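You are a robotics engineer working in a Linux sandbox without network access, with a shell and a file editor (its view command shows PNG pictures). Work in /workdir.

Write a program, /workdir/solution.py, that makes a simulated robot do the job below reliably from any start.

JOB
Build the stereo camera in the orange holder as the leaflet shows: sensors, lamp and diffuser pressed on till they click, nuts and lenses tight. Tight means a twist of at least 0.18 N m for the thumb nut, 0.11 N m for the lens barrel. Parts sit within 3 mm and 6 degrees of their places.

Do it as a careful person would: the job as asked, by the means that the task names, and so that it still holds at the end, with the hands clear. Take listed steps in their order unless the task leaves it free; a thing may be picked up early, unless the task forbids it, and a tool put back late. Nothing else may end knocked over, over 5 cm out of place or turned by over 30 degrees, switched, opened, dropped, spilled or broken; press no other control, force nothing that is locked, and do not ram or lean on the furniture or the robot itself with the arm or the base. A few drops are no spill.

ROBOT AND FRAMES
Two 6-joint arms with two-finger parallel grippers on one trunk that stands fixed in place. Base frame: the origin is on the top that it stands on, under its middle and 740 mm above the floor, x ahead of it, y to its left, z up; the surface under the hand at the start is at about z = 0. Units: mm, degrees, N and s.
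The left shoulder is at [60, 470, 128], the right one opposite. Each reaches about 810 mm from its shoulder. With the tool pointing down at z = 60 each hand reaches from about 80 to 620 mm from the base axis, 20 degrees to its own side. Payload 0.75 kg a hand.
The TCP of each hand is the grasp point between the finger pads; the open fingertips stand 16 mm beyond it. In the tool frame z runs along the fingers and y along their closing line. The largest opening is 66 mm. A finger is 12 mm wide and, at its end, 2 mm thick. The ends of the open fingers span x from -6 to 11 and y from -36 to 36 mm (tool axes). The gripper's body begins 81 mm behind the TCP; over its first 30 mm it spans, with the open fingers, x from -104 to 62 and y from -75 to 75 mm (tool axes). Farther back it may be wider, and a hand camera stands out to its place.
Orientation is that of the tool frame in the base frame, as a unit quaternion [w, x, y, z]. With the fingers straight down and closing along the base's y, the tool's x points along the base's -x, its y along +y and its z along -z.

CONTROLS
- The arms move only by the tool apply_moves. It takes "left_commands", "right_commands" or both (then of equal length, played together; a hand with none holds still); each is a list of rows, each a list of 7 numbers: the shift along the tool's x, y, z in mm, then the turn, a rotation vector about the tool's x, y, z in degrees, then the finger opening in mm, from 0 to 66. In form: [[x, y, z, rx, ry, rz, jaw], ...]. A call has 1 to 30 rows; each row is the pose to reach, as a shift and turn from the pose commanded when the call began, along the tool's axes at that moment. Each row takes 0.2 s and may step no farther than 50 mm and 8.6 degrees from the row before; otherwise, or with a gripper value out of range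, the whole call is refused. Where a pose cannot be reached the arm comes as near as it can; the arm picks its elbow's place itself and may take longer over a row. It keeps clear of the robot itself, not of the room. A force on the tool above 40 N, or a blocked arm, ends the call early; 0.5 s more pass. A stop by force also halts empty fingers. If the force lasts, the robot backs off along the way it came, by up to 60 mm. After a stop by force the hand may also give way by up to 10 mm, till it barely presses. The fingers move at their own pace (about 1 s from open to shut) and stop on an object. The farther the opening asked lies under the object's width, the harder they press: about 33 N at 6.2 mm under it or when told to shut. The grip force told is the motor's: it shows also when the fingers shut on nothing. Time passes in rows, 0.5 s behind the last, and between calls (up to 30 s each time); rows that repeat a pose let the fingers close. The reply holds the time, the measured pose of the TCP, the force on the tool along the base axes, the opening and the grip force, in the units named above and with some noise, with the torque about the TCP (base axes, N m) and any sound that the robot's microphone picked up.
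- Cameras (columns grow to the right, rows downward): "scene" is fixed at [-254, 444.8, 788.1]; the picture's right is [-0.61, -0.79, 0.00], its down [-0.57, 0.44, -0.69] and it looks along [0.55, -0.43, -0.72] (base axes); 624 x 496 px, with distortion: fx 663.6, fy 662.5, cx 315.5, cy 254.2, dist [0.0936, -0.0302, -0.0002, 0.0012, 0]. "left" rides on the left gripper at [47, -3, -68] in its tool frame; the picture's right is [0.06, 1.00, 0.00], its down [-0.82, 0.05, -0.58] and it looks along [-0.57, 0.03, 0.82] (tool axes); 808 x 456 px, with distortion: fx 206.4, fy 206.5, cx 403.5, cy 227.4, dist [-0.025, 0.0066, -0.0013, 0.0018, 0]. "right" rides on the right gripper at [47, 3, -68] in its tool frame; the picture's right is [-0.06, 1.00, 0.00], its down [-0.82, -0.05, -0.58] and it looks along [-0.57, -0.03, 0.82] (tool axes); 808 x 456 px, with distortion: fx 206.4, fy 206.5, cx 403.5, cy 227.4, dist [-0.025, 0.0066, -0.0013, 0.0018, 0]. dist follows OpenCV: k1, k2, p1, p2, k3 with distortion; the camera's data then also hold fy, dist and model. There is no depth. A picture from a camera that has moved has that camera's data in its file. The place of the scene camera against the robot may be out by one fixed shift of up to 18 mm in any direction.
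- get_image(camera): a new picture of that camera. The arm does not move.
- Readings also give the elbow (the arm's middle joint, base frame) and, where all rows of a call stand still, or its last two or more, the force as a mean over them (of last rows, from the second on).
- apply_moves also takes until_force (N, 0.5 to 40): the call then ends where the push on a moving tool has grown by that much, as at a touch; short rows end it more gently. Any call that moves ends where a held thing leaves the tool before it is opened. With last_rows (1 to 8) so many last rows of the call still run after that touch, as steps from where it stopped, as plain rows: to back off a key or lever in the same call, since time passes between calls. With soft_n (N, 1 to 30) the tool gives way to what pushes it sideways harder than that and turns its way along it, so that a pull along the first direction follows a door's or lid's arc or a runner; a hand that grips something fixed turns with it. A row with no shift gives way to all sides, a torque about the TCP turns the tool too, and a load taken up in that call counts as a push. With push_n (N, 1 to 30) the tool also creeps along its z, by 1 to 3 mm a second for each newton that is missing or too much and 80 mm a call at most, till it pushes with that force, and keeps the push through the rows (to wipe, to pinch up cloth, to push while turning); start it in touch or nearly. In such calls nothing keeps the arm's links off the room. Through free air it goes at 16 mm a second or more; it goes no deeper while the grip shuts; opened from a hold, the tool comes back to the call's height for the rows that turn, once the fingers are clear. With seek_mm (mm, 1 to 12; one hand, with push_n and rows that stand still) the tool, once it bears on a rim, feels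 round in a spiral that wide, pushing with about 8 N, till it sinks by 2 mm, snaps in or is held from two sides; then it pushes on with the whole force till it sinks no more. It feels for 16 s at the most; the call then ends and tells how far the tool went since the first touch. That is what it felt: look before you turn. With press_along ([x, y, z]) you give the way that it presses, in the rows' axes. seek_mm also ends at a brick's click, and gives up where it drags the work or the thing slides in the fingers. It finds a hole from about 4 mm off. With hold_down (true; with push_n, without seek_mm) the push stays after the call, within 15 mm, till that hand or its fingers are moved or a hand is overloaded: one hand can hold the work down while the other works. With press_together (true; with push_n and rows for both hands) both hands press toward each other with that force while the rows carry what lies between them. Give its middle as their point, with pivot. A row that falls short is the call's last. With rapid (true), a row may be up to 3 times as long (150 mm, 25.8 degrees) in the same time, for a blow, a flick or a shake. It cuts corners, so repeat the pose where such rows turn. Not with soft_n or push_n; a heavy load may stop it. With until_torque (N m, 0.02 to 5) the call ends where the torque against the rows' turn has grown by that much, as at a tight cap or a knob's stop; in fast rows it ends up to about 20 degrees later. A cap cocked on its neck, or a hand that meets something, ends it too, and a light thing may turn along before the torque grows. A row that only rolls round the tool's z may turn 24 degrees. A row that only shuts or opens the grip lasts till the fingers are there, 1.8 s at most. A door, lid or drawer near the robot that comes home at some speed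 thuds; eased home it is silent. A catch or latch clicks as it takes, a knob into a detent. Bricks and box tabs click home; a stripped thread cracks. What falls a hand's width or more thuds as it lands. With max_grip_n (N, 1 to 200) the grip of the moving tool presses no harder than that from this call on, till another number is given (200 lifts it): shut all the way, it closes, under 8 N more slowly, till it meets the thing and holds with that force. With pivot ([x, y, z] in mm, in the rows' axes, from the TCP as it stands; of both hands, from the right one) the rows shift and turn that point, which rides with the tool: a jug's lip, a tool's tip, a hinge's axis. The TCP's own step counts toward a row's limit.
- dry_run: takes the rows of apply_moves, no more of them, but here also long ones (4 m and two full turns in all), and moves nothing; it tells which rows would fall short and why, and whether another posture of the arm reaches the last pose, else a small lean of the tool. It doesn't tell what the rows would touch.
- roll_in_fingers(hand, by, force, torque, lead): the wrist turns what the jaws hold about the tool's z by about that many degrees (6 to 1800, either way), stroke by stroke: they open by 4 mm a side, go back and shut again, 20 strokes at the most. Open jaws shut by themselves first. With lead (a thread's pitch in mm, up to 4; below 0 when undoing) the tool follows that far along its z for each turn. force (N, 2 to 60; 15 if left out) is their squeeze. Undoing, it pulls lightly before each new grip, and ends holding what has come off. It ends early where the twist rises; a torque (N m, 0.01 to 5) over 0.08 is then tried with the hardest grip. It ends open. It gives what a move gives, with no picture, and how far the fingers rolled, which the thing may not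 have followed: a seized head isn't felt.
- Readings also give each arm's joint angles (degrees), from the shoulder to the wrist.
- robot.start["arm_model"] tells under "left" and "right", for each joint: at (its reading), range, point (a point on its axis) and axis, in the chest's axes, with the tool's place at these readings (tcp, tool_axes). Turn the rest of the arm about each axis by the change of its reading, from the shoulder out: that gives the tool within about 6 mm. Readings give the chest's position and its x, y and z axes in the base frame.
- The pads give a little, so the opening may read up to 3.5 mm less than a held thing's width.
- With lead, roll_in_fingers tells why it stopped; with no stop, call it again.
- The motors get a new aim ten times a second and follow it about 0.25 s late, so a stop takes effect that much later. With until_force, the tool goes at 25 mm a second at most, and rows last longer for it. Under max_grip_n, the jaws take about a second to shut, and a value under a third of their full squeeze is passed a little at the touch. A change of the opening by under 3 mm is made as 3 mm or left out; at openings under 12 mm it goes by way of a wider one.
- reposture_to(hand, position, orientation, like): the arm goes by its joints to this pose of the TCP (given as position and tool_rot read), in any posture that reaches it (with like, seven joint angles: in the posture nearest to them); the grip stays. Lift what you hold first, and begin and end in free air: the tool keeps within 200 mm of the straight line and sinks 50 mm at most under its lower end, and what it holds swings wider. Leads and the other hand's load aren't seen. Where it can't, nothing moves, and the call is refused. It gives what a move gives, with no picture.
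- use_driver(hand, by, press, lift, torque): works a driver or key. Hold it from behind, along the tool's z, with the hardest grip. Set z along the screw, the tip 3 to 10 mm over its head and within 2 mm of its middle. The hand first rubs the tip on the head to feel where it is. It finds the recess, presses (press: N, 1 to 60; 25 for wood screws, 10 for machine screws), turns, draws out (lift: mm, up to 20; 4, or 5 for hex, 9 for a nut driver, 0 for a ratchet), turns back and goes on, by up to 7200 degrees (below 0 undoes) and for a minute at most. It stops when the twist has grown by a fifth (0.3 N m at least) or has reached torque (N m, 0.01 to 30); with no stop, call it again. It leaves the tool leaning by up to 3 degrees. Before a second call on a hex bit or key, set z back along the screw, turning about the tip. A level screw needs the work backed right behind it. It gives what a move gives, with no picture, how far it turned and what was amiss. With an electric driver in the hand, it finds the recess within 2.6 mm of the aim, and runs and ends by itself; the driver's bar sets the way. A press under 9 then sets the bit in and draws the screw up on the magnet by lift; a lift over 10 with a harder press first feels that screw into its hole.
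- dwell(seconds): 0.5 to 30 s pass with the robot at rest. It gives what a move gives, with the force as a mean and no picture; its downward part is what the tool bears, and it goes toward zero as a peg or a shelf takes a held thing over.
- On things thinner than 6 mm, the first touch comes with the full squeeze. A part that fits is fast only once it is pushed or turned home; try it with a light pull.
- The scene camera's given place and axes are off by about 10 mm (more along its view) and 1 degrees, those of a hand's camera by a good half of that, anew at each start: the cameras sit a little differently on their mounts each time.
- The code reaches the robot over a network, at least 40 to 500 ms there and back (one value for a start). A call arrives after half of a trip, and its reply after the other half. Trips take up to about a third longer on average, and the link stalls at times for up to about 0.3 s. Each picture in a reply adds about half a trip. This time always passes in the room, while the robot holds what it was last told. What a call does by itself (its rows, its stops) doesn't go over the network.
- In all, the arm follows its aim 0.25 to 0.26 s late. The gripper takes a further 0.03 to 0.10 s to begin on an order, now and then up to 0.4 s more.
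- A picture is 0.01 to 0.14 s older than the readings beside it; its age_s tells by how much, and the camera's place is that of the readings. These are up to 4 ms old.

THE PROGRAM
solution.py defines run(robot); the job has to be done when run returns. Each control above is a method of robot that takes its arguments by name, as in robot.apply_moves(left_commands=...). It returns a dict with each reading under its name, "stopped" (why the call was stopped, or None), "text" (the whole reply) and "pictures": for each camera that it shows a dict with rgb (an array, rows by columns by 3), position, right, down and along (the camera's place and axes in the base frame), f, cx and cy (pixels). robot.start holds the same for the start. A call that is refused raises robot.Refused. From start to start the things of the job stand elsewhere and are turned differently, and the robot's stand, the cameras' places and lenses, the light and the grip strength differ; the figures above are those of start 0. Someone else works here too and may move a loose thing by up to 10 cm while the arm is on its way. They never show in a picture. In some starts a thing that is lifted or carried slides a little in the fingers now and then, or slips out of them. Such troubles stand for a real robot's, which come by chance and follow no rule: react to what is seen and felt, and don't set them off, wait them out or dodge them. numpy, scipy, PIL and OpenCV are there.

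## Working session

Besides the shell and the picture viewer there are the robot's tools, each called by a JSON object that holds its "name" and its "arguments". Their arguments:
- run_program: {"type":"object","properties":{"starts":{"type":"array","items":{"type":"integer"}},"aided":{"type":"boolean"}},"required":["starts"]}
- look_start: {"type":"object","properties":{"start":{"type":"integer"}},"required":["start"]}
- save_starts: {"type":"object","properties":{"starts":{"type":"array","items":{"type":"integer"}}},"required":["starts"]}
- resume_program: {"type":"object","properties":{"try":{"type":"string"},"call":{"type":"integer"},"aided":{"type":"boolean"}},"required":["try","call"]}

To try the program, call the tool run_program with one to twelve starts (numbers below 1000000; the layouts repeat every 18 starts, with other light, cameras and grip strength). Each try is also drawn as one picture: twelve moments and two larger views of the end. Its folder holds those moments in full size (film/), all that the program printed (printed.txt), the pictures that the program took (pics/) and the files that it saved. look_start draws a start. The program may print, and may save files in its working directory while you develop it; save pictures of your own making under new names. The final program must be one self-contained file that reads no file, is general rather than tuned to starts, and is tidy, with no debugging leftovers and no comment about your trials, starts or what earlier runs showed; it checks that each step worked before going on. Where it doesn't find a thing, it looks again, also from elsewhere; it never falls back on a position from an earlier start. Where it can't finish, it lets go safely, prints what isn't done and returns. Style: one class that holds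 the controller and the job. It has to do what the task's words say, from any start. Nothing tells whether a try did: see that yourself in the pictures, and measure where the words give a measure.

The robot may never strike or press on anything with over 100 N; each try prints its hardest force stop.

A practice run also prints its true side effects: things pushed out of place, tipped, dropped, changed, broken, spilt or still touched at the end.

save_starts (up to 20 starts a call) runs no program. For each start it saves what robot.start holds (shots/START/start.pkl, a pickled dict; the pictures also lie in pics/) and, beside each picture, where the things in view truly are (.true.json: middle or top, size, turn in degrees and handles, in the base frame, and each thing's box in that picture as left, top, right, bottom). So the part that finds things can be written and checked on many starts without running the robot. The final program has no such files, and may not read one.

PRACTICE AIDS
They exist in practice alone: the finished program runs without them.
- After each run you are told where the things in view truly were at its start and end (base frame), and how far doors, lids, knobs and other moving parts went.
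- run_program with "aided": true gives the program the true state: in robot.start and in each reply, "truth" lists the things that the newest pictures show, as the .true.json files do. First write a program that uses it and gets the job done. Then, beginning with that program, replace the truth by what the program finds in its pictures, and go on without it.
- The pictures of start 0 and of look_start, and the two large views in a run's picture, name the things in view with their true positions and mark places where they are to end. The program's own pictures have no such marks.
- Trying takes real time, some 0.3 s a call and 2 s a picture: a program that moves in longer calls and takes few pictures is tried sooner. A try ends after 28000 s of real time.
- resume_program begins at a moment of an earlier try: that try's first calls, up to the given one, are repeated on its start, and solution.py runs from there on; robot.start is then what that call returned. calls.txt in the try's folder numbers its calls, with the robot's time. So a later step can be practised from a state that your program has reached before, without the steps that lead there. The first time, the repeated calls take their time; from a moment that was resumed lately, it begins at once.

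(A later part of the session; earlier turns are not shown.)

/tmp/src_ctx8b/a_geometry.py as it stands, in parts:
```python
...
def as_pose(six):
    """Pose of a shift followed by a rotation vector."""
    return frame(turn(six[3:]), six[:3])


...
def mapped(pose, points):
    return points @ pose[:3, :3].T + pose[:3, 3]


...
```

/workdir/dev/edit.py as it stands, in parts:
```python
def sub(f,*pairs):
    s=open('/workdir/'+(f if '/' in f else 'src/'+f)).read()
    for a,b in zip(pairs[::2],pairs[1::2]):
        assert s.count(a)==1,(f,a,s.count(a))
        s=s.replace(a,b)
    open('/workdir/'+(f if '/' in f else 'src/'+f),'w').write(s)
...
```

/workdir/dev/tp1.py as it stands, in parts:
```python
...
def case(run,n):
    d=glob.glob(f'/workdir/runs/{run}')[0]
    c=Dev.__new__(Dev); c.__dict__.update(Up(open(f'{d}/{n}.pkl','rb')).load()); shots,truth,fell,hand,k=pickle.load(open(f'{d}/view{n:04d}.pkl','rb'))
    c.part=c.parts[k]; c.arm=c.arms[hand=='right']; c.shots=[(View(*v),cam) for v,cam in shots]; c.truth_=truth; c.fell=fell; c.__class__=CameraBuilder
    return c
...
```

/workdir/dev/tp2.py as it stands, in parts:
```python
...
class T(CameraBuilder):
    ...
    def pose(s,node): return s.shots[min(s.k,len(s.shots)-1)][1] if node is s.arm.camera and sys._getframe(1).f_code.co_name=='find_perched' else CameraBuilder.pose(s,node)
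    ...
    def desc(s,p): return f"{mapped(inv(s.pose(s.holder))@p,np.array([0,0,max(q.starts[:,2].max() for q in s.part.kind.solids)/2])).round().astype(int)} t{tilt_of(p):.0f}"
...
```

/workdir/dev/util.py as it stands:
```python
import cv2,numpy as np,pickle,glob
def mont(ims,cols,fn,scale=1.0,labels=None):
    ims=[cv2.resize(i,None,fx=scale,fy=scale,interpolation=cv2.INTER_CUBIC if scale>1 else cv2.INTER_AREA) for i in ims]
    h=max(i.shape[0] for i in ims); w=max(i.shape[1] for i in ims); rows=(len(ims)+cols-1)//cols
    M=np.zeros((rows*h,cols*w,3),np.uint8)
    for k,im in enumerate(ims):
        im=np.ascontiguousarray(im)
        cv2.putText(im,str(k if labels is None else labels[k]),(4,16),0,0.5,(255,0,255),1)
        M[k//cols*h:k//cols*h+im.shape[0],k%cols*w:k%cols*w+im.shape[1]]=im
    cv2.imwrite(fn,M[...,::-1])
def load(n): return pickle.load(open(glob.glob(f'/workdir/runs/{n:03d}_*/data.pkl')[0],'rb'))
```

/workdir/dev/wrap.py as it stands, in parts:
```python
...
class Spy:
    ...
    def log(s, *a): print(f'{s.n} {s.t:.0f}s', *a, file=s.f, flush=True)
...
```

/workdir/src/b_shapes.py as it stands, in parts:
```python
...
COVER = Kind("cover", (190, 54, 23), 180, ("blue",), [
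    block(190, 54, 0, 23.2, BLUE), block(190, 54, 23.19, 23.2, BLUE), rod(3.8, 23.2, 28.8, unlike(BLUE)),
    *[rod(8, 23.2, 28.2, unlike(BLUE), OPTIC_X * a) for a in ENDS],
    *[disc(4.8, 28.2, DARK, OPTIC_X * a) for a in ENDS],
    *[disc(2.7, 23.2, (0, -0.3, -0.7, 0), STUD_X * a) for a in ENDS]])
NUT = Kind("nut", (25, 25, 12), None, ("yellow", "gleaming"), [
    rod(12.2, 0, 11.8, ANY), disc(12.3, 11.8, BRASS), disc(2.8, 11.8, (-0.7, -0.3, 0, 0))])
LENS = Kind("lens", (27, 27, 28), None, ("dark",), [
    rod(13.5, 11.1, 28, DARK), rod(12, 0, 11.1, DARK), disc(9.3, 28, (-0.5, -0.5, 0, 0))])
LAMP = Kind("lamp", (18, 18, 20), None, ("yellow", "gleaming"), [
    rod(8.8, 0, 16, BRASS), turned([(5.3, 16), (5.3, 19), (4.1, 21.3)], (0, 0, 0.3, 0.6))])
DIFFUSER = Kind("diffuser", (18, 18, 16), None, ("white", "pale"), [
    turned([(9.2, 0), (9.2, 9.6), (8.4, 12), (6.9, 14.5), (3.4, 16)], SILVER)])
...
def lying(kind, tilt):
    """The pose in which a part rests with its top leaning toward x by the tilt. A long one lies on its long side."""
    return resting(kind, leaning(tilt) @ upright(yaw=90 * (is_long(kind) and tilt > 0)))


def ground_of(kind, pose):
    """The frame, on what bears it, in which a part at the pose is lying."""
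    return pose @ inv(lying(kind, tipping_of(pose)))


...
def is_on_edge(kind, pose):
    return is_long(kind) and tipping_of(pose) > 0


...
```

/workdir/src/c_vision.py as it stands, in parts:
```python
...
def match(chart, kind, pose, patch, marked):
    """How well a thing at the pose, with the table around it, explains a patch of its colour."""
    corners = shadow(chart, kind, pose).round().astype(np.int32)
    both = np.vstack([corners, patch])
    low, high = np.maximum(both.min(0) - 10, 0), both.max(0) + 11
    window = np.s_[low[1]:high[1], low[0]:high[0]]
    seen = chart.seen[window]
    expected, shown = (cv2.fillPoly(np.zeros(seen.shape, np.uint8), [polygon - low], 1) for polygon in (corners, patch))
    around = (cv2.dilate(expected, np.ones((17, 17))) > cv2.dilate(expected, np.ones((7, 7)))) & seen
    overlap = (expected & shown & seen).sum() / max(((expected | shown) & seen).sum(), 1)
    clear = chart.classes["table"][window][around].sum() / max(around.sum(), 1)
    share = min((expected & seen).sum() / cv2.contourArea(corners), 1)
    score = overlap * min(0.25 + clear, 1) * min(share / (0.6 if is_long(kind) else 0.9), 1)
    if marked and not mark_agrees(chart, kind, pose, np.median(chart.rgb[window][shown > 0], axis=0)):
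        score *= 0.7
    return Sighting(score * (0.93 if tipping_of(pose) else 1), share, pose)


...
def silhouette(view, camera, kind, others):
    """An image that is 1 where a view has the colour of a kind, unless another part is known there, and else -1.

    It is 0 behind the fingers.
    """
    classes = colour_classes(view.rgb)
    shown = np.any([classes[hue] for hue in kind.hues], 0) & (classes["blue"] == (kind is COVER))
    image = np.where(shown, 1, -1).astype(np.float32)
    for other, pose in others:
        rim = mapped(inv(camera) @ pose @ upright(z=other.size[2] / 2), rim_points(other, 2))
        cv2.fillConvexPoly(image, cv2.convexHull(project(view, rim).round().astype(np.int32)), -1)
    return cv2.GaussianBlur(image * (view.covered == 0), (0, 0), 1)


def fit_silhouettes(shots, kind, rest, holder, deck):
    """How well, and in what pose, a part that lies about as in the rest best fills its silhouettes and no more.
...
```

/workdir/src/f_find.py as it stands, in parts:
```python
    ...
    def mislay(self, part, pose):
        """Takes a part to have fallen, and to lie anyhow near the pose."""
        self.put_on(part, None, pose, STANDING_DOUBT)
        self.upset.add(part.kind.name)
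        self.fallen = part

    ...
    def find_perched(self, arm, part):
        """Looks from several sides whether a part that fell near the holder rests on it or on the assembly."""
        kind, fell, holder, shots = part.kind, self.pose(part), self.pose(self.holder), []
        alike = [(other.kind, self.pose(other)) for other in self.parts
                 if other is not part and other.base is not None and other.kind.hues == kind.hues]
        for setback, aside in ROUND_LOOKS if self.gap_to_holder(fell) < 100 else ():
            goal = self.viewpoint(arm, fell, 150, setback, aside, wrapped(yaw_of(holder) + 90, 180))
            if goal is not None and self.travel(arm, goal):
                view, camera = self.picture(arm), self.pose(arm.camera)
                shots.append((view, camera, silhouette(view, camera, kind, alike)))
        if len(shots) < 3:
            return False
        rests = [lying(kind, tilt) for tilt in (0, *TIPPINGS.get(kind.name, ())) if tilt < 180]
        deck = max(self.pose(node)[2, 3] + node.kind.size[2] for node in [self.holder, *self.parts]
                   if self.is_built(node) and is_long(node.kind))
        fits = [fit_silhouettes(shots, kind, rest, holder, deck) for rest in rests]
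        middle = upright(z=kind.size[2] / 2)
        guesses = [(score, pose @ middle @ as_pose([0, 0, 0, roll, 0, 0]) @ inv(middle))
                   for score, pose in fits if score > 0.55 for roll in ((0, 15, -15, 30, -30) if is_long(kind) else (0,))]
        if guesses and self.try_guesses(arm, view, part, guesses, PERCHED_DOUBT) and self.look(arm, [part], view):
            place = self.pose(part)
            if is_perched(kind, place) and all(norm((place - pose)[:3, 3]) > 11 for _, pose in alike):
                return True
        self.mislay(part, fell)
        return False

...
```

```bash
cd /workdir; cat dev/tp2.py; cat dev/wrap.py; sed -n 145,213p src/b_shapes.py
```

```text
from tp1 import *
import tp1,re
class T(CameraBuilder):
    def viewpoint(s,*a,**k): s.k+=1; return 1 if s.k<len(s.shots) else None
    def travel(s,*a): return True
    def picture(s,arm): return s.shots[s.k][0]
    def pose(s,node): return s.shots[min(s.k,len(s.shots)-1)][1] if node is s.arm.camera and sys._getframe(1).f_code.co_name=='find_perched' else CameraBuilder.pose(s,node)
    def try_guesses(s,arm,view,part,guesses,doubt):
        s.g=[(round(float(m),2),s.desc(p)) for m,p in guesses]; r=CameraBuilder.try_guesses(s,arm,view,part,guesses,doubt); s.sum=round(float(r),2); return r
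    def desc(s,p): return f"{mapped(inv(s.pose(s.holder))@p,np.array([0,0,max(q.starts[:,2].max() for q in s.part.kind.solids)/2])).round().astype(int)} t{tilt_of(p):.0f}"
pat=sys.argv[1]; kinds=sys.argv[2:]; last=None
for f in sorted(glob.glob(f'/workdir/runs/{pat}*/view*.pkl')):
    run,n=f.split('/')[-2],int(f[-8:-4]); c=case(run,n); part=c.part
    if kinds and part.kind.name not in kinds and kinds!=['-v']: continue
    line=next(l for l in open(f'/workdir/runs/{run}/log.txt') if l.startswith(f'{n} ') and 'PERCH' in l); true=re.sub(r'\.|  +',' ',line.split('true')[-1].strip())
    if (run,true[:12])==last: continue
    last=run,true[:12]; c.__class__=T; c.k=-1; c.mislay(part,c.fell); part.support=0; c.sum=0; c.g=[]
    r=c.find_perched(c.arm,part)
    print(run[-3:],n,part.kind.name,'true',true,'|',r,c.desc(c.pose(part)) if r else '',c.sum,round(part.support,2),'|',*sorted({m for m,d in c.g}))


# ================= development wrapper =================
import pickle, time, os, glob, io, sys
np.set_printoptions(precision=2, suppress=True, linewidth=220)
KINDS = {k.name: k for k in list(globals().values()) if isinstance(k, Kind)}
class Pk(pickle.Pickler):
    def persistent_id(s, o):
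        if isinstance(o, Kind): return ('kind', o.name)
        if isinstance(o, Chain): return ('chain', tuple(o))
        if isinstance(o, Chart): return ('none', 0)
        if isinstance(o, Grip): return ('grip', tuple(o))
        if isinstance(o, Step): return ('step', STEPS.index(o))
class Up(pickle.Unpickler):
    def persistent_load(s, p): return KINDS[p[1]] if p[0] == 'kind' else STEPS[p[1]] if p[0] == 'step' else Chain(*p[1]) if p[0] == 'chain' else Grip(*p[1]) if p[0] == 'grip' else None
class Spy:
    def __init__(s, robot, n=0): s.r = robot; s.n = n; s.start = robot.start; s.Refused = robot.Refused; s.truth = robot.start.get('truth'); s.f = open('log.txt', 'w'); s.t = 0
    def __getattr__(s, name):
        def f(**k):
            r = getattr(s.r, name)(**k); s.n += 1; s.truth = r.get('truth') or s.truth; s.t = r.get('time_s', s.t)
            if name == 'get_image': s.pic = r['pictures'][k['camera']]
            else:
                known = ('position', 'tool_rot', 'wrist_force', 'ft_torque', 'width', 'finger_force', 'joint angles', 'elbow', 'mean force', 'axes', 'time_s', 'stopped', 'text', 'pictures', 'truth', 'z of', 'so far', 'z of', 'travel')
                ex = {a: b for a, b in r.items() if not a.endswith(known)}
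                if [a for a in ex if 'allow' not in a] or r.get('stopped'): s.log('   *', name, (r.get('stopped') or '')[:110], {a: b for a, b in ex.items() if 'stopped' not in a and 'allow' not in a})
            return r
        return f
    def log(s, *a): print(f'{s.n} {s.t:.0f}s', *a, file=s.f, flush=True)
class Dev(CameraBuilder):
    def __init__(s, robot, mark=None):
        if mark:
            s.__dict__.update(Up(open('/workdir/runs/' + mark, 'rb')).load()); s.robot = Spy(robot, s.calls); s.note(robot.start); s.__dict__.setdefault('upset', set()); s.__dict__.setdefault('fallen', None); s.__dict__.setdefault('table', (np.array([-80, -590]), np.array([600, 590])))
        else: CameraBuilder.__init__(s, Spy(robot))
        s.log = s.robot.log; s.records = []
    def mark(s, name):
        s.calls = s.robot.n
        Pk(open(f'{s.robot.n}.pkl', 'wb')).dump({k: v for k, v in s.__dict__.items() if k not in ('robot', 'log', 'records', 'job')}); s.log('MARK', name)
    def fit(s, arm, view, nodes, state, doubt):
        F = CameraBuilder.fit(s, arm, view, nodes, state, doubt); cam = s.locate(arm.camera, F.state)[0]
        if sys._getframe(1).f_code.co_name == 'try_guesses': return F
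        if doubt is not s.doubt and F.overall <= max(s.overall + 0.08, 0.65): return F
        s.overall = F.overall
        s.log('  fit' if doubt is s.doubt else '  LOOSEfit', arm.hand[0], f'{F.overall:.2f}', 'd', pose_gap(s.locate(arm.tool, F.state)[0], s.pose(arm.tool)).round(1), *[f'{n.kind.name[:4]}:{q:.2f}' for n, q in zip(nodes, F.support) if q > 0 or n.carrier is arm.tool])
        e = s.measure(arm, view, nodes, F.state, doubt, 2)
        rec = dict(n=s.robot.n, hand=arm.hand, rgb=np.clip(view.rgb, 0, 255).astype(np.uint8), view=(view.focal, view.centre, view.distortion, np.packbits(view.covered)), joints=arm.joints, tool=s.locate(arm.tool, F.state)[0], cam=cam, sway=F.state[arm.tool.slot],
                   items=[(n.kind.name, inv(cam) @ s.locate(n, F.state)[0], q) for n, q in zip(nodes, F.support)], truth=s.robot.truth,
                   dots=None if e is None else (project(view, e.points), e.sharp & (np.abs(e.distance) < 1)))
        pickle.dump(rec, open(f'fit{s.robot.n:04d}.pkl', 'wb'))
        return F
    def follow(s, arm, path):
        q0, c0, b = arm.joints.copy(), inverse(arm.chain, arm.aim, arm.joints), np.zeros(6)
        r = CameraBuilder.follow(s, arm, path)
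        pickle.dump(dict(n=s.robot.n, hand=arm.hand, q0=q0, c0=c0, bias=b, path=np.array(path), q=arm.joints, c=inverse(arm.chain, arm.aim, arm.joints), ok=r, by=sys._getframe(1).f_code.co_name,
                         held=s.held_by(arm) and s.held_by(arm).kind.name, chain=tuple(arm.chain), F=s.reply[arm.hand+'_wrist_force']), open('moves.pkl', 'ab'))
        return r
    def trace(s, tag, job=None):
        job = job or s.job; s.log('  ', tag, as_six(s.misfit(job)).round(1), s.state_of(job.arm))
    def wiggle_down(s, *a): s.trace('hover'); CameraBuilder.wiggle_down(s, *a); s.trace('wiggled')
    def lower(s, job):
        s.job = job; s.mark('high ' + job.part.kind.name); r = CameraBuilder.lower(s, job); s.trace(f'lowered {r}'); s.truth(job.part.kind.name); return r
    def carry_out(s, step, place):
        s.task = [(t, p) for t in STEPS for p in t.places].index((step, place)); s.mark(f'task {s.task} {step.kind.name}'); return CameraBuilder.carry_out(s, step, place)
    def release(s, job):
        s.trace('release'); r = CameraBuilder.release(s, job); s.truth(job.part.kind.name); return r
    def is_seated(s, job):
        r = CameraBuilder.is_seated(s, job); s.log('  seated', r, job.part.kind.name, round(job.part.support, 2), as_six(s.misfit(job)).round(1)); return r
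    def run_down(s, job):
        s.log('  from tool', (inv(s.pose(job.carrier) @ job.seat) @ s.pose(job.arm.tool))[:3, 3].round(1), s.state_of(job.arm))
        r = CameraBuilder.run_down(s, job); s.log('  stroke', round(r[0]), r[1], s.twist_on(job.arm), 'h', s.misfit(job)[2, 3].round(1), 'tool', (inv(s.pose(job.carrier) @ job.seat) @ s.pose(job.arm.tool))[:3, 3].round(1), s.state_of(job.arm)); return r
    def twist_on(s, arm): return s.reply[arm.hand + '_ft_torque'][2]
    def tighten(s, job):
        s.truth(job.part.kind.name); a = s.room_to_roll(job.arm); h = s.misfit(job)[2, 3].round(1); t = (inv(s.pose(job.carrier) @ job.seat) @ s.pose(job.arm.tool))[:3, 3].round(1)
        r = CameraBuilder.tighten(s, job); s.log('  tighten', r, 'by', round(a - s.room_to_roll(job.arm)), s.twist_on(job.arm), 'h', h, 'tool', t, s.state_of(job.arm)); return r
    def truth(s, name): s.robot.truth and s.log('   truth', *[f"{t['centre'][:2]}z{t['foot_top_z'][0]} {t['yaw']} t{t['tilt']}".replace('.0', '') for t in s.robot.truth if name in t['name']])
    def check_hold(s, arm, part):
        h = s.hold_of(arm, part); b = part.base; s.quiet = 0; r = CameraBuilder.check_hold(s, arm, part)
        if part.base is not b or not r: s.log('  SLID', r, pose_gap(s.hold_of(arm, part), h).round(1), 'w', arm.width)
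        return r
    def state_of(s, arm):
        r = s.reply; h = arm.hand
        return f"F{np.array(r[h+'_wrist_force']).round()} w{arm.width} g{r[h+'_finger_force']}"
def traced(name):
    def f(s, *a, **k):
        r = getattr(CameraBuilder, name)(s, *a, **k); arm = a[0] if a and hasattr(a[0], 'hand') else None; ex = []
        for x in a[1:] if arm else a:
            if isinstance(x, np.ndarray) and x.shape == (4, 4) and arm: ex += [x[:3, 3].round(), 'gap', pose_gap(x, s.pose(arm.tool)).round(1)]
            elif isinstance(x, (Job, Step)): pass
            elif isinstance(x, Grip): ex += [f'grip{x.width}/{len(x.leans)}']
            elif hasattr(x, 'kind'): ex += [x.kind.name, None if x.base is None else as_six(inv(s.pose(x.carrier)) @ s.pose(x) if x.carrier is None or s.is_built(x) else inv(s.pose(x)) @ s.pose(x.carrier) @ np.diag([-1, 1, -1, 1])).round(1)]
            elif isinstance(x, Kind): ex += [x.name]
            elif isinstance(x, (int, float)): ex += [round(x, 1)]
        s.log(name, arm.hand[0] if arm else '', *ex, '->', r if isinstance(r, (bool, np.bool_, type(None), float, str, int)) else '.', s.state_of(arm) if arm and name not in ('travel', 'inspect') else ''); return r
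    setattr(Dev, name, f)
for name in 'travel orient inspect pick survey install find_perched bring_near put_down leave_behind lay press level screw bear_down'.split():
    if hasattr(CameraBuilder, name): traced(name)


def is_on_edge(kind, pose):
    return is_long(kind) and tipping_of(pose) > 0


def is_perched(kind, pose):
    """Whether a part rests on something higher than the table."""
    return ground_of(kind, pose)[2, 3] > 3


def visible_solids(kind, pose):
    return LYING_SOLIDS.get(kind.name, kind.solids) if tipping_of(pose) else kind.solids


def rim_points(kind, margin):
    """Points round the upper and lower rim of a part that is grown by the margin, as seen from its middle."""
    grid = np.array(list(itertools.product(np.linspace(-1, 1, 7 if is_long(kind) else 3), (-1, 0, 1), ENDS)))
    grid = grid[np.abs(grid[:, :2]).max(1) == 1]
    if kind.period is None:
        grid[:, :2] /= norm(grid[:, :2], axis=1, keepdims=True)
    return grid * (np.array(kind.size) / 2 + margin)


def hand_points(opening):
    """Points spread over the outside of the fingers and the gripper's body, in the tool's frame."""
    fingers = [[x, side * (opening / 2 + y), z] for z, back, front, thickness in FINGER_SECTIONS
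               for x in (back, front) for y in (1, thickness) for side in ENDS]
    face = [[x, y, -81] for x in np.linspace(-104, 62, 9) for y in np.linspace(-75, 75, 8)]
    camera = [[x, y, -55] for x in (50, 70) for y in (-20, 0, 20)]
    return np.array(fingers + face + camera + [[x, y, -125] for x, y, _ in face if x in (-104, 62) or abs(y) == 75])


def outline(piece, pose):
    """Points on a solid's outline and the outward normals there, for its pose in the camera's frame."""
    eye = inv(pose)[:, 3]
    front = piece.sides @ eye > 0
    rim = front[:, 0] != front[:, 1]
    starts, spans = piece.starts[rim], (piece.ends - piece.starts)[rim]
    normals = np.cross(spans, starts - eye[:3])
    normals *= np.sign(((starts - piece.middle) * normals).sum(1))[:, None]
    counts = np.clip(norm(spans, axis=1) // 2.5, 1, 40).astype(int)
    edge = np.repeat(np.arange(len(counts)), counts)
    share = (np.arange(len(edge)) - (np.cumsum(counts) - counts)[edge] + 0.5) / counts[edge]
    return mapped(pose, starts[edge] + spans[edge] * share[:, None]), normals[edge] @ pose[:3, :3].T


def hidden_by(piece, pose, points):
    """Which of the points, given in the camera's frame, lie in or behind the solid."""
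    middle = mapped(pose, piece.middle)
    near = norm(np.cross(points, middle), axis=1) < piece.reach * norm(points, axis=1)
    normals = piece.planes[:, :3] @ pose[:3, :3].T
    room = normals @ pose[:3, 3] - piece.planes[:, 3] - 0.15
    rate = points[near] @ normals.T + 1e-12
    enter = np.where(rate < 0, room / rate, 0).max(1)
    leave = np.where(rate > 0, room / rate, 1).min(1)
    near[near] = np.maximum(enter, 0) < np.minimum(leave, 1)
    return near


def finger_outline(width, mount):
    """Points on the fingers' edges and the outward normals there, in the camera's frame."""
    points, normals = [], []
    for (start, end, outward), side in itertools.product(FINGER_EDGES, ENDS):
        line = (np.linspace(start, end, 14) + [0, width / 2, 0]) * [1, side, 1]
        normal = np.cross(line[-1] - line[0], line[0] - mount[:3, 3])
        points.append(line)
        normals.append(np.tile(normal * np.sign(normal[1] * outward * side), (len(line), 1)))
    return mapped(inv(mount), np.vstack(points)), np.vstack(normals) @ mount[:3, :3]
```

```bash
cd /workdir; sed -n 1,25p src/c_vision.py; cat dev/tp1.py; grep -n "" runs/056_start126/log.txt | sed -n 20,60p | cut -c1-170
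```

```text
# ---------------------------------------------------------------------------------------- pictures

TABLE_COLOUR = np.array([130, 170, 168], np.float32)
MAP_LEVEL, MAP_HALF = 6.0, 400

View = namedtuple("View", "rgb focal centre distortion covered")
Chart = namedtuple("Chart", "corner eye seen rgb classes")
Sighting = namedtuple("Sighting", "score seen pose")


def camera_pose(picture):
    axes = np.column_stack([picture["right"], picture["down"], picture["along"]])
    return frame(nearest_rotation(axes), picture["position"])


def colour_gains(picture):
    """Gains that undo a camera's brightness and colour cast, judged by the table."""
    hue, saturation, value = cv2.split(cv2.cvtColor(picture["rgb"].astype(np.float32) / 255, cv2.COLOR_RGB2HSV))
    table = (hue > 145) & (hue < 202) & (saturation > 0.13) & (saturation < 0.45) & (value > 0.25)
    if table.sum() < 2000:
        return np.ones(3, np.float32)
    return TABLE_COLOUR / np.median(picture["rgb"][table], axis=0).astype(np.float32)

import sys,os; sys.path.insert(0,'/workdir/dev')
from lib import *
exec(open('/workdir/dev/wrap.py').read())
def case(run,n):
    d=glob.glob(f'/workdir/runs/{run}')[0]
    c=Dev.__new__(Dev); c.__dict__.update(Up(open(f'{d}/{n}.pkl','rb')).load()); shots,truth,fell,hand,k=pickle.load(open(f'{d}/view{n:04d}.pkl','rb'))
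    c.part=c.parts[k]; c.arm=c.arms[hand=='right']; c.shots=[(View(*v),cam) for v,cam in shots]; c.truth_=truth; c.fell=fell; c.__class__=CameraBuilder
    return c
if __name__=='__main__':
    ims=[]
    for a in sys.argv[1:]:
        c=case('055_start'+a.split(':')[0],int(a.split(':')[1]))
        alike=[(o.kind,c.pose(o)) for o in c.parts if o is not c.part and o.base is not None and o.kind.hues==c.part.kind.hues]
        for v,cam in c.shots[::3]:
            u=project(v,mapped(inv(cam),c.pose(c.holder)[:3,3]+[0,0,20])).astype(int); x=max(u[0]-130,0); y=max(u[1]-100,0)
            s=silhouette(v,cam,c.part.kind,alike)
            ims+=[np.clip(v.rgb,0,255).astype(np.uint8)[y:y+200,x:x+260],np.dstack([(s*120+128).astype(np.uint8)]*3)[y:y+200,x:x+260]]
    mont(ims,4,'/workdir/v/a.png')
20:31 60s   fit l 0.94 d [-0.1 -0.8  1.5  0.1 -0.  -0. ] hold:0.97 hous:0.93
21:31 60s inspect l housing [130.3 189.2  -0.   -0.   -0.   50.4] -> True 
22:32 65s travel l [132. 192.  43.] gap [-1.3 -0.2 -1.   0.   0.   0.1] -> True 
23:33 65s   fit l 0.80 d [ 0.4 -1.6 -0.6 -0.   0.1 -0. ] hold:0.84 hous:0.79
24:33 65s   LOOSEfit l 0.93 d [ 0.5 -1.2  0.  -0.6  0.7 -0.3] hold:1.00 hous:0.92
25:38 74s   fit l 0.92 d [ 0.1 -0.   0.  -0.   0.1  0. ] hold:0.98 hous:0.90
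26:38 74s pick l housing [ 2.  -0.3 19.   0.4  0.1  0.1] grip54/1 -> True F[-1.  1. -4.] w53.8 g33.0
27:39 79s travel l [341. -17.  61.] gap [ 0.2 -0.9 -1.1  0.1 -0.  -0.1] -> True 
28:40 79s   fit l 0.91 d [ 0.2  0.1  0.   0.   0.  -0. ] hold:1.00 hous:0.90
29:42 82s   fit l 0.84 d [-0.1 -0.3  0.2 -0.   0.   0. ] hold:0.95 hous:0.78
30:50 95s DROP housing guide true [-3.  1. 36.] t3
31:50 95s MARK dropped
32:50 95s install l housing [ 2.  -0.3 19.2  0.3  0.2  0.1] holder [340.6 -18.6   0.    0.   -0.   90.2] [0. 0. 8.] gap [-340.3   17.9 -123.5 -127.6  126.6   -0.4] -> Fal
33:52 99s leave_behind l -> None F[-2.  3. -5.] w66.0 g0.0
34:53 106s travel l [230. 400. 190.] gap [-1.1 -0.1 -0.4 -0.2  0.  -0. ] -> True 
35:53 106s orient r -> None F[1. 0. 1.] w66.0 g0.0
36:54 111s travel r [299.  36. 150.] gap [-0.7  0.8 -3.1 -0.1  0.1  0. ] -> True 
37:56 113s travel r [230. -20. 150.] gap [-0.1 -0.3  1.6  0.  -0.2  0.2] -> True 
38:58 116s travel r [ 326. -130.  150.] gap [ 0.5  0.6 -1.1 -0.   0.2 -0.2] -> True 
39:60 119s travel r [325. -20. 150.] gap [-1.1  0.3 -1.3  0.  -0.2 -0.1] -> True 
40:61 119s   fit r 0.99 d [-0.5 -0.5 -0.   0.2 -0.1  0.1] hold:0.99 hous:1.00
41:61 119s find_perched r housing [340.2 -19.9   0.    0.    0.   90.4] -> False F[ 3.  3. -1.] w66.0 g0.1
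42:61 119s MARK perch
43:61 119s PERCH False [0.89, 0.66, 0.72] true [-3. -0. 36.] t3
44:62 126s travel r [325. -20. 170.] gap [-0.2 -0.3 -0.2 -0.   0.2  0.2] -> True 
45:63 126s   fit r 0.79 d [ 0.1 -0.1 -0.1 -0.1  0.2 -0. ] hold:0.99 hous:0.63
46:64 130s travel r [360. -36. 210.] gap [ 0.9  1.1 -3.9 -0.3  0.1 -0.1] -> True 
47:65 130s   fit r 0.74 d [-0.  -0.5  0.  -0.   0.3 -0. ] hold:0.99 hous:0.51
48:65 130s inspect r housing None -> False 
49:65 130s bring_near  housing None -> None 
50:66 135s travel r [300. -90. 210.] gap [-0.  -0.   0.4 -0.1  0.   0.1] -> True 
51:68 139s travel r [ 170. -120.  210.] gap [-0.1 -0.3 -0.4 -0.   0.1 -0.1] -> True 
52:70 143s travel r [ 400. -220.  220.] gap [ 1.1 -1.8 -0.4  0.1  0.1 -0.1] -> True 
53:72 148s travel r [ 250. -230.  250.] gap [-0.2 -0.2 -0.6 -0.1 -0.1 -0.1] -> True 
54:74 153s travel r [ 330. -330.  210.] gap [ 1.2  0.5 -0.6 -0.2  0.2  0. ] -> True 
55:76 158s travel r [ 440. -300.  230.] gap [0.2 0.4 1.  0.2 0.  0.1] -> True 
56:78 164s travel r [  50. -240.  250.] gap [-0.2  0.1 -0.8 -0.2  0.   0.2] -> True 
57:80 169s travel r [  20. -290.  210.] gap [-0.1 -0.2 -0.9 -0.  -0.1 -0. ] -> True 
58:82 175s travel r [ 270. -450.  210.] gap [ 1.2  1.   0.1  0.2  0.1 -0.2] -> True 
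59:84 179s travel r [ 470. -440.  210.] gap [ 1.4 -0.1  1.5 -0.2 -0.   0.1] -> True 
60:86 183s travel r [ 230. -400.  190.] gap [-0.4 -0.6  0.5  0.  -0.1 -0.1] -> True 
```

```bash
cd /workdir; cat > /tmp/t.py <<'E'
import sys; sys.path.insert(0,'/workdir/dev')
sys.argv=['x','056','none']
from tp2 import *
for run,n in (('056_start126',61),('056_start126',153),('056_start126',246),('056_start131',70),('056_start128',379),('056_start127',297),('056_start127',351),('056_start130',388)):
    c=case(run,n); part=c.part; c.__class__=T; c.k=-1; c.mislay(part,c.fell); part.support=0; c.sum=0; c.g=[]
    ml=T.mislay
    def m(s,p,pose): print('   final',s.desc(s.pose(p)),'ground',ground_of(p.kind,s.pose(p))[2,3].round(1)); ml(s,p,pose)
    T.mislay=m
    r=c.find_perched(c.arm,part); del T.mislay
    print(run,n,r,c.desc(c.pose(part)) if r else '',c.sum,round(part.support,2),c.g[::5] if len(c.g)>4 else c.g)
E
python3 /tmp/t.py; cat dev/lib.py | head -30
```

```text
   final [-2 -8  6] t148 ground -14.7
056_start126 61 False  1.53 0.82 [(0.84, '[ 2  0 29] t14'), (0.65, '[-3 41 50] t100'), (0.72, '[ -1 -13  13] t117')]
056_start126 153 True [-24  21  38] t4 1.73 0.92 [(0.81, '[-24  20  35] t4'), (0.65, '[-26  10   1] t138')]
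   final [15 -5 -4] t169 ground -27.2
056_start126 246 False  1.73 1.0 [(0.8, '[17 -2 34] t1'), (0.61, '[23 20 34] t69'), (0.73, '[ 14 -13   0] t139')]
   final [12 -9 -5] t173 ground -28.2
056_start131 70 False  1.71 0.97 [(0.77, '[ 9 -5 36] t0'), (0.57, '[ 9  5 56] t79'), (0.73, '[ 10 -17  -1] t143')]
   final [74 37 12] t89 ground -0.4
056_start128 379 False  1.64 0.34 [(0.85, '[110  32  14] t0'), (1.27, '[74 37 12] t89')]
   final [61 -3 34] t90 ground 23.2
056_start127 297 False  1.03 0.31 [(0.58, '[63 -5 32] t0'), (0.72, '[61 -3 34] t90')]
   final [64 -1 35] t90 ground 24.5
056_start127 351 False  1.29 0.54 [(0.58, '[60  0 39] t0'), (0.69, '[64 -1 35] t90')]
   final [-44 -20  57] t90 ground 43.9
056_start130 388 False  1.27 0.42 [(0.69, '[-41 -14  57] t0'), (0.85, '[-44 -20  57] t90')]
import sys,glob,pickle,time,json
sys.path.insert(0,'/workdir/dev')
from util import mont,load
exec(compile(''.join(open(f).read() for f in sorted(glob.glob('/workdir/src/[a-z]_*.py'))),'src','exec'))
np.set_printoptions(precision=2,suppress=True,linewidth=200)
NAMES={'camera housing':HOUSING,'camera board':BOARD,'camera cover':COVER,'image sensor':SENSOR,'thumb nut':NUT,'lens barrel':LENS,'fill lamp':LAMP,'lamp diffuser':DIFFUSER,'camera leaflet':LEAFLET}
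def rd(r,h):
    w,x,y,z=r[h+'_tool_rot']; return frame(Rotation.from_quat([x,y,z,w]).as_matrix(),r[h+'_position'])
def overlay(c,arm,view,nodes,state,z=2):
    e=c.measure(arm,view,nodes,state,c.doubt,2); im=cv2.resize(np.clip(view.rgb,0,255).astype(np.uint8),None,fx=z,fy=z,interpolation=cv2.INTER_CUBIC)
    if e is not None:
        for u,g in zip(project(view,e.points),e.sharp&(np.abs(e.distance)<1)): cv2.circle(im,tuple(np.round(u*z+(z-1)/2).astype(int)),1,(0,255,0) if g else (255,0,255),-1)
    return im
def saved(f):
    p=json.load(open(f[:-4]+'.json')); p['rgb']=np.ascontiguousarray(cv2.imread(f)[...,::-1]); return p
```

```bash
cd /workdir; sed -i "s/'055_start'+a.split/'056_start'+a.split/" dev/tp1.py; python3 dev/tp1.py 128:379 127:297 130:388 131:349
```

```text
(no output)
```

View /workdir/v/a.png

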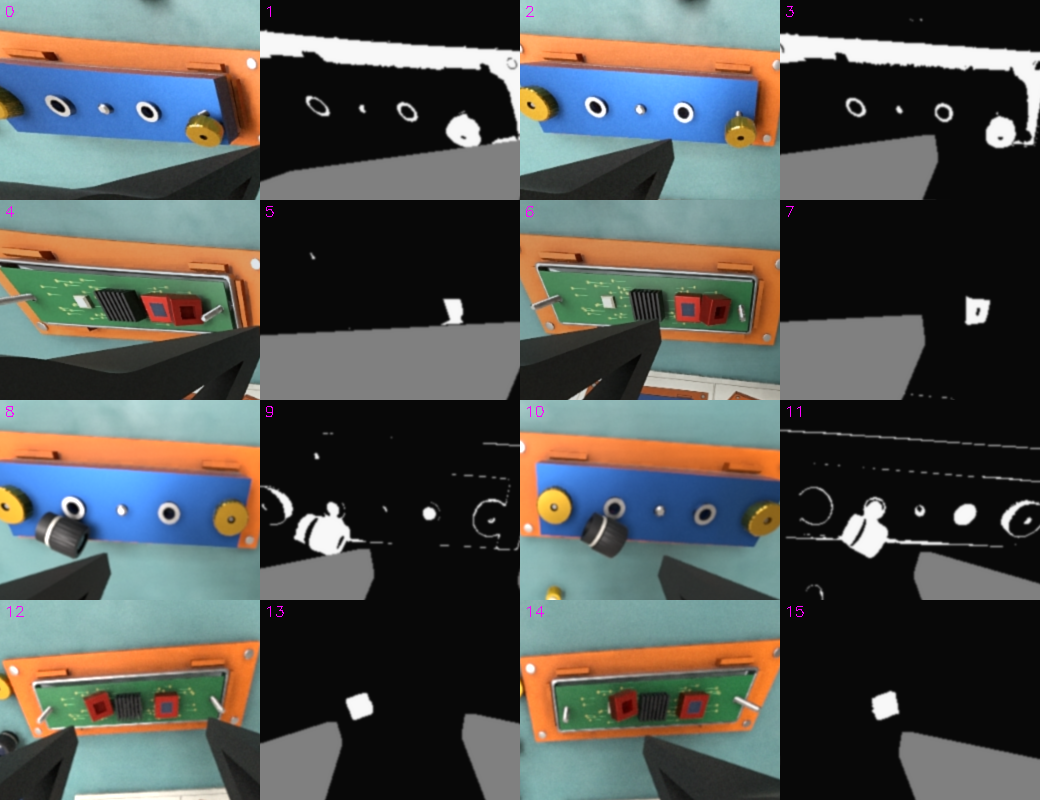

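```bash
cd /workdir; cat dev/edit.py; python3 - <<'E'
import sys; sys.path.insert(0,'dev')
from edit import *
sub('c_vision.py','/ cv2.contourArea(corners), 1)\n    score','/ max(cv2.contourArea(corners), 1), 1)\n    score',
 '''& (classes["blue"] == (kind is COVER))''','''& (classes["blue"] == (kind is COVER)) & ~classes["orange"]''')
sub('f_find.py','''        guesses = [(score, pose @ middle @ as_pose([0, 0, 0, roll, 0, 0]) @ inv(middle))
''','''        guesses = [(score - 0.25 * is_on_edge(kind, pose), pose @ middle @ as_pose([0, 0, 0, roll, 0, 0]) @ inv(middle))
''')
E
python3 dev/tp2.py 056 2>&1 | cut -c1-150; python3 dev/tp2.py 055 housing cover nut 2>&1 | cut -c1-150
```

```text
def sub(f,*pairs):
    s=open('/workdir/'+(f if '/' in f else 'src/'+f)).read()
    for a,b in zip(pairs[::2],pairs[1::2]):
        assert s.count(a)==1,(f,a,s.count(a))
        s=s.replace(a,b)
    open('/workdir/'+(f if '/' in f else 'src/'+f),'w').write(s)
def cut(f,a,b,new):
    s=open('/workdir/'+(f if '/' in f else 'src/'+f)).read(); i=s.index(a); j=s.index(b,i+1) if b else len(s)
    open('/workdir/'+(f if '/' in f else 'src/'+f),'w').write(s[:i]+new+s[j:])
126 61 housing true [-3  -0  36 ] t3 | True [-2  0 33] t5 1.5 0.71 | 0.4 0.47 0.84
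126 115 housing true [-5  0  36 ] t3 | True [-2 -1 34] t2 1.65 0.81 | 0.41 0.45 0.84
126 153 housing true [-27  22  38 ] t4 | True [-24  21  38] t4 1.73 0.92 | 0.4 0.81
126 207 housing true [-26  22  38 ] t4 | True [-24  22  37] t4 1.93 0.94 | 0.51 1.0
126 246 housing true [16  1  41 ] t0 | True [18 -1 35] t3 1.59 0.79 | 0.36 0.48 0.8
126 364 board true [-3  0  32 ] t0 | True [ 1  0 31] t0 2.18 0.94 | 1.28
126 407 board true [-2  0  32 ] t0 | True [ 1  0 31] t1 2.12 0.93 | 1.24
126 446 board true [-15  4  32 ] t0 | True [-12   3  31] t1 2.21 0.94 | 1.27
127 109 sensor true [37  8  34 ] t0 | True [37 -1 31] t1 1.78 1.0 | 0.81 0.88
127 164 sensor true [-34  29  33 ] t0 | True [-35  18  31] t0 1.87 1.0 | 0.87 0.91
127 238 sensor true [38  9  33 ] t0 | False  0 0 |
128 193 nut true [-8  0  54 ] t17 | True [-13  -4  50] t3 1.7 0.91 | 0.88 0.99
128 339 nut true [75  22  51 ] t0 | True [72 17 51] t2 1.8 0.96 | 0.85 0.87
128 379 nut true [89  -6  56 ] t27 | True [ 84 -13  51] t2 1.45 0.56 | 0.84 0.87
129 97 board true [-23  47  22 ] t28 | True [-22  44  21] t28 2.17 0.95 | 1.23
129 138 board true [15  7  32 ] t0 | True [16  3 31] t3 2.1 0.88 | 1.21
129 180 board true [12  65  12 ] t13 | True [14 61 11] t15 2.13 0.81 | 1.32
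129 297 cover true [-27  44  37 ] t34 | True [-25  40  37] t34 1.81 0.94 | 0.43 0.87
129 314 cover true [-31  85  16 ] t177 | False  1.57 0.5 | 0.36 1.08
129 338 cover true [-31  84  16 ] t177 | True [-29  81  20] t4 1.53 0.58 | 0.96
130 378 lens true [-45  -14  59 ] t90 | False  1.19 0.46 | 0.61 0.73
130 513 lens true [-44  -13  59 ] t92 | False  1.22 0.33 | 0.75 0.83
131 70 housing true [ 7  2  41 ] t0 | True [ 8 -2 39] t1 1.6 0.81 | 0.32 0.48 0.77
131 124 housing true [ 6  3  41 ] t0 | True [ 8 -2 39] t1 1.66 0.88 | 0.34 0.8
131 163 housing true [19  7  41 ] t0 | True [21  2 40] t1 1.72 0.85 | 0.39 0.49 0.85
131 266 sensor true [32  4  33 ] t0 | False  0 0 |
131 310 sensor true [32  5  33 ] t0 | True [-37  -2  31] t1 1.83 1.0 | 0.83 0.86
120 54 housing true [-26  -8  41 ] t0 | True [-28 -12  39] t1 1.79 0.9 | 0.33 0.42 0.89
121 429 cover true [ 1  4  37 ] t0 | True [ 1  0 36] t1 1.66 0.94 | 0.3 0.73
121 467 cover true [ 9  -15  42 ] t28 | True [  7 -19  42] t27 1.65 0.87 | 0.77
121 487 cover true [ 8  -15  42 ] t28 | True [  7 -19  42] t27 1.71 0.95 | 0.75
122 199 nut true [ 7  23  51 ] t0 | True [ 4 21 50] t3 1.85 0.84 | 1.01 1.09
122 311 nut true [-79  13  56 ] t29 | True [-80  13  52] t10 1.69 0.72 | 0.99 1.08
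122 325 nut true [-69  18  51 ] t0 | True [-72  17  51] t2 1.88 0.87 | 1.01 1.08
122 365 nut true [ 3  -11  54 ] t17 | True [  0 -14  51] t2 1.69 0.85 | 0.84 0.95
122 379 nut true [ -1  -19  51 ] t0 | True [ -4 -21  50] t2 1.98 0.97 | 1.04 1.06
123 311 cover true [ 33  -32  38 ] t34 | True [ 33 -37  37] t34 1.65 0.83 | 0.32 0.82
123 325 cover true [ 34  -29  39 ] t36 | True [ 33 -34  38] t36 1.45 0.85 | 0.6
123 348 cover true [ 40  -77  15 ] t179 | True [ 39 -82  20] t1 1.71 0.64 | 0.34 1.06
123 373 cover true [ 40  -76  15 ] t179 | True [ 39 -82  20] t2 1.64 0.64 | 1.0
123 403 cover true [ 41  -77  15 ] t179 | False  1.49 0.58 | 0.4 0.91
125 54 housing true [ 8  -8  41 ] t0 | True [10 -8 41] t1 1.9 0.89 | 0.33 0.46 1.01
```

```bash
cd /workdir; cat > dev/tp3.py <<'E'
from tp1 import *
import re
for pat in sys.argv[1:]:
  for f in sorted(glob.glob(f'/workdir/runs/{pat}*/view*.pkl')):
    run,n=f.split('/')[-2],int(f[-8:-4])
    try: c=case(run,n)
    except Exception as e: continue
    if c.part.kind.name not in ('nut','lens','lamp','diffuser') or len(c.shots)<3: continue
    holder=c.pose(c.holder); out=[]
    line=next(l for l in open(f'/workdir/runs/{run}/log.txt') if l.startswith(f'{n} ') and 'PERCH' in l); true=re.sub(r'\.|  +',' ',line.split('true')[-1].strip())
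    for kind in (NUT,LENS,LAMP,DIFFUSER):
        alike=[(o.kind,c.pose(o)) for o in c.parts if o is not c.part and o.base is not None and o.kind.hues==kind.hues]
        shots=[(v,cam,silhouette(v,cam,kind,alike)) for v,cam in c.shots]
        s,p=max((fit_silhouettes(shots,kind,lying(kind,t),holder,45.3) for t in (0,90)),key=lambda r:r[0])
        out+=[f"{'*' if kind is c.part.kind else ' '}{s:.2f} {mapped(inv(holder)@p,np.array([0,0,kind.size[2]/2])).round().astype(int).tolist()}".replace(',','').ljust(20)]
    print(run[1:3],run[-3:],n,*out,true)
E
python3 dev/tp3.py 055 056 2>&1 | cut -c1-150
```

```text
55 122 199 *1.09 [3 21 53]       0.33 [10 5 59]       1.29 [3 21 53]       0.50 [-35 -2 58]    [ 7  23  51 ] t0
55 122 311 *1.09 [-81 12 57]     0.32 [-96 10 24]     1.28 [-81 13 57]     0.41 [-35 0 57]     [-79  13  56 ] t29
55 122 325 *1.08 [-72 18 53]     0.35 [-27 34 14]     1.31 [-73 17 53]     0.41 [-38 -2 55]    [-69  18  51 ] t0
55 122 365 *0.96 [-1 -12 55]     0.44 [53 38 44]      1.20 [-1 -13 56]     0.56 [-36 -2 56]    [ 3  -11  54 ] t17
55 122 379 *1.07 [-4 -21 52]     0.39 [84 -4 57]      1.28 [-5 -20 53]     0.58 [-36 -1 56]    [ -1  -19  51 ] t0
55 122 559  0.19 [-123 27 6]    *0.88 [-35 -1 61]     0.22 [-126 38 10]    0.36 [-122 39 9]    [-33  1  62 ] t0
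55 122 614  0.21 [0 -46 50]     *0.93 [-36 1 61]      0.22 [-6 -51 60]     0.24 [-113 43 7]    [-32  1  62 ] t0
55 122 653  0.23 [-111 26 10]   *0.28 [-85 1 59]      0.30 [-115 25 11]    0.51 [-38 1 58]     [-575  -12  14 ] t90
55 124 369  0.50 [-38 -4 57]    *0.85 [45 24 57]      0.43 [-34 1 62]      0.48 [-34 -1 59]    [44  24  59 ] t0
55 124 432  0.45 [-34 -4 57]    *0.30 [48 -3 57]      0.43 [-36 -3 55]     0.62 [-36 -3 53]    [ -32  -137  14 ] t90
55 124 444  0.45 [-37 -4 51]    *0.38 [48 2 57]       0.38 [-35 2 52]      0.58 [36 -1 53]     [ -32  -136  14 ] t90
55 124 452  0.36 [36 8 50]      *0.27 [43 -7 61]      0.36 [36 -3 53]      0.63 [37 -2 53]     [ -32  -136  14 ] t90
55 124 464  0.46 [-36 -5 50]    *0.39 [47 1 57]       0.39 [-34 1 55]      0.57 [36 -2 51]     [ -32  -136  14 ] t90
55 124 472  0.30 [37 6 49]      *0.28 [0 -55 69]      0.33 [-38 -1 58]     0.59 [37 -2 54]     [ -32  -136  14 ] t90
55 124 484  0.44 [-39 1 50]     *0.36 [47 1 57]       0.39 [-34 1 52]      0.59 [35 -1 52]     [ -32  -136  14 ] t90
55 124 496  0.47 [-37 -5 50]    *0.37 [48 1 57]       0.40 [-34 1 52]      0.57 [36 -1 52]     [ -32  -136  14 ] t90
55 124 508  0.46 [-37 -5 50]    *0.36 [74 -41 42]     0.39 [-34 0 53]      0.58 [36 -2 53]     [ -32  -136  14 ] t90
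55 124 516  0.38 [36 3 59]      *0.29 [48 3 57]       0.38 [38 -1 57]      0.60 [36 1 58]      [ -32  -136  14 ] t90
55 124 526  0.46 [36 3 60]      *0.30 [48 3 57]       0.40 [36 0 57]       0.60 [36 -2 54]     [ -32  -136  14 ] t90
55 124 536  0.44 [37 4 59]      *0.28 [48 3 57]       0.40 [38 -1 57]      0.60 [36 1 58]      [ -32  -136  14 ] t90
55 124 546  0.41 [38 7 50]      *0.32 [84 -1 62]      0.31 [36 -2 57]      0.63 [37 -3 55]     [ -32  -136  14 ] t90
56 128 193 *0.99 [-12 -5 55]     0.47 [-69 33 16]     1.22 [-12 -4 56]     0.57 [38 -3 56]     [-8  0  54 ] t17
56 128 339 *0.87 [71 17 51]      0.29 [69 40 39]      1.10 [72 16 53]      0.50 [37 -3 55]     [75  22  51 ] t0
56 128 379 *0.87 [85 -12 51]     0.32 [90 -14 59]     1.13 [85 -12 56]     0.50 [35 -3 54]     [89  -6  56 ] t27
56 128 436 *0.82 [85 -12 55]     0.45 [-71 39 31]     1.11 [86 -12 55]     0.50 [38 0 57]      [89  -6  56 ] t27
56 128 449 *1.15 [85 -13 51]     0.37 [110 6 46]      1.30 [85 -13 53]     0.52 [38 3 53]      [89  -6  56 ] t27
56 130 378  0.20 [-38 -53 75]   *0.71 [-44 -17 57]    0.30 [-39 -51 80]    0.48 [-37 1 56]     [-45  -14  59 ] t90
56 130 388  0.26 [-106 31 6]    *0.85 [-45 -20 57]    0.32 [-121 27 12]    0.51 [37 -1 55]     [-45  -14  59 ] t90
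56 130 513  0.21 [76 -43 84]    *0.83 [-43 -20 57]    0.23 [-123 41 9]     0.53 [-41 -17 66]   [-44  -13  59 ] t92
```

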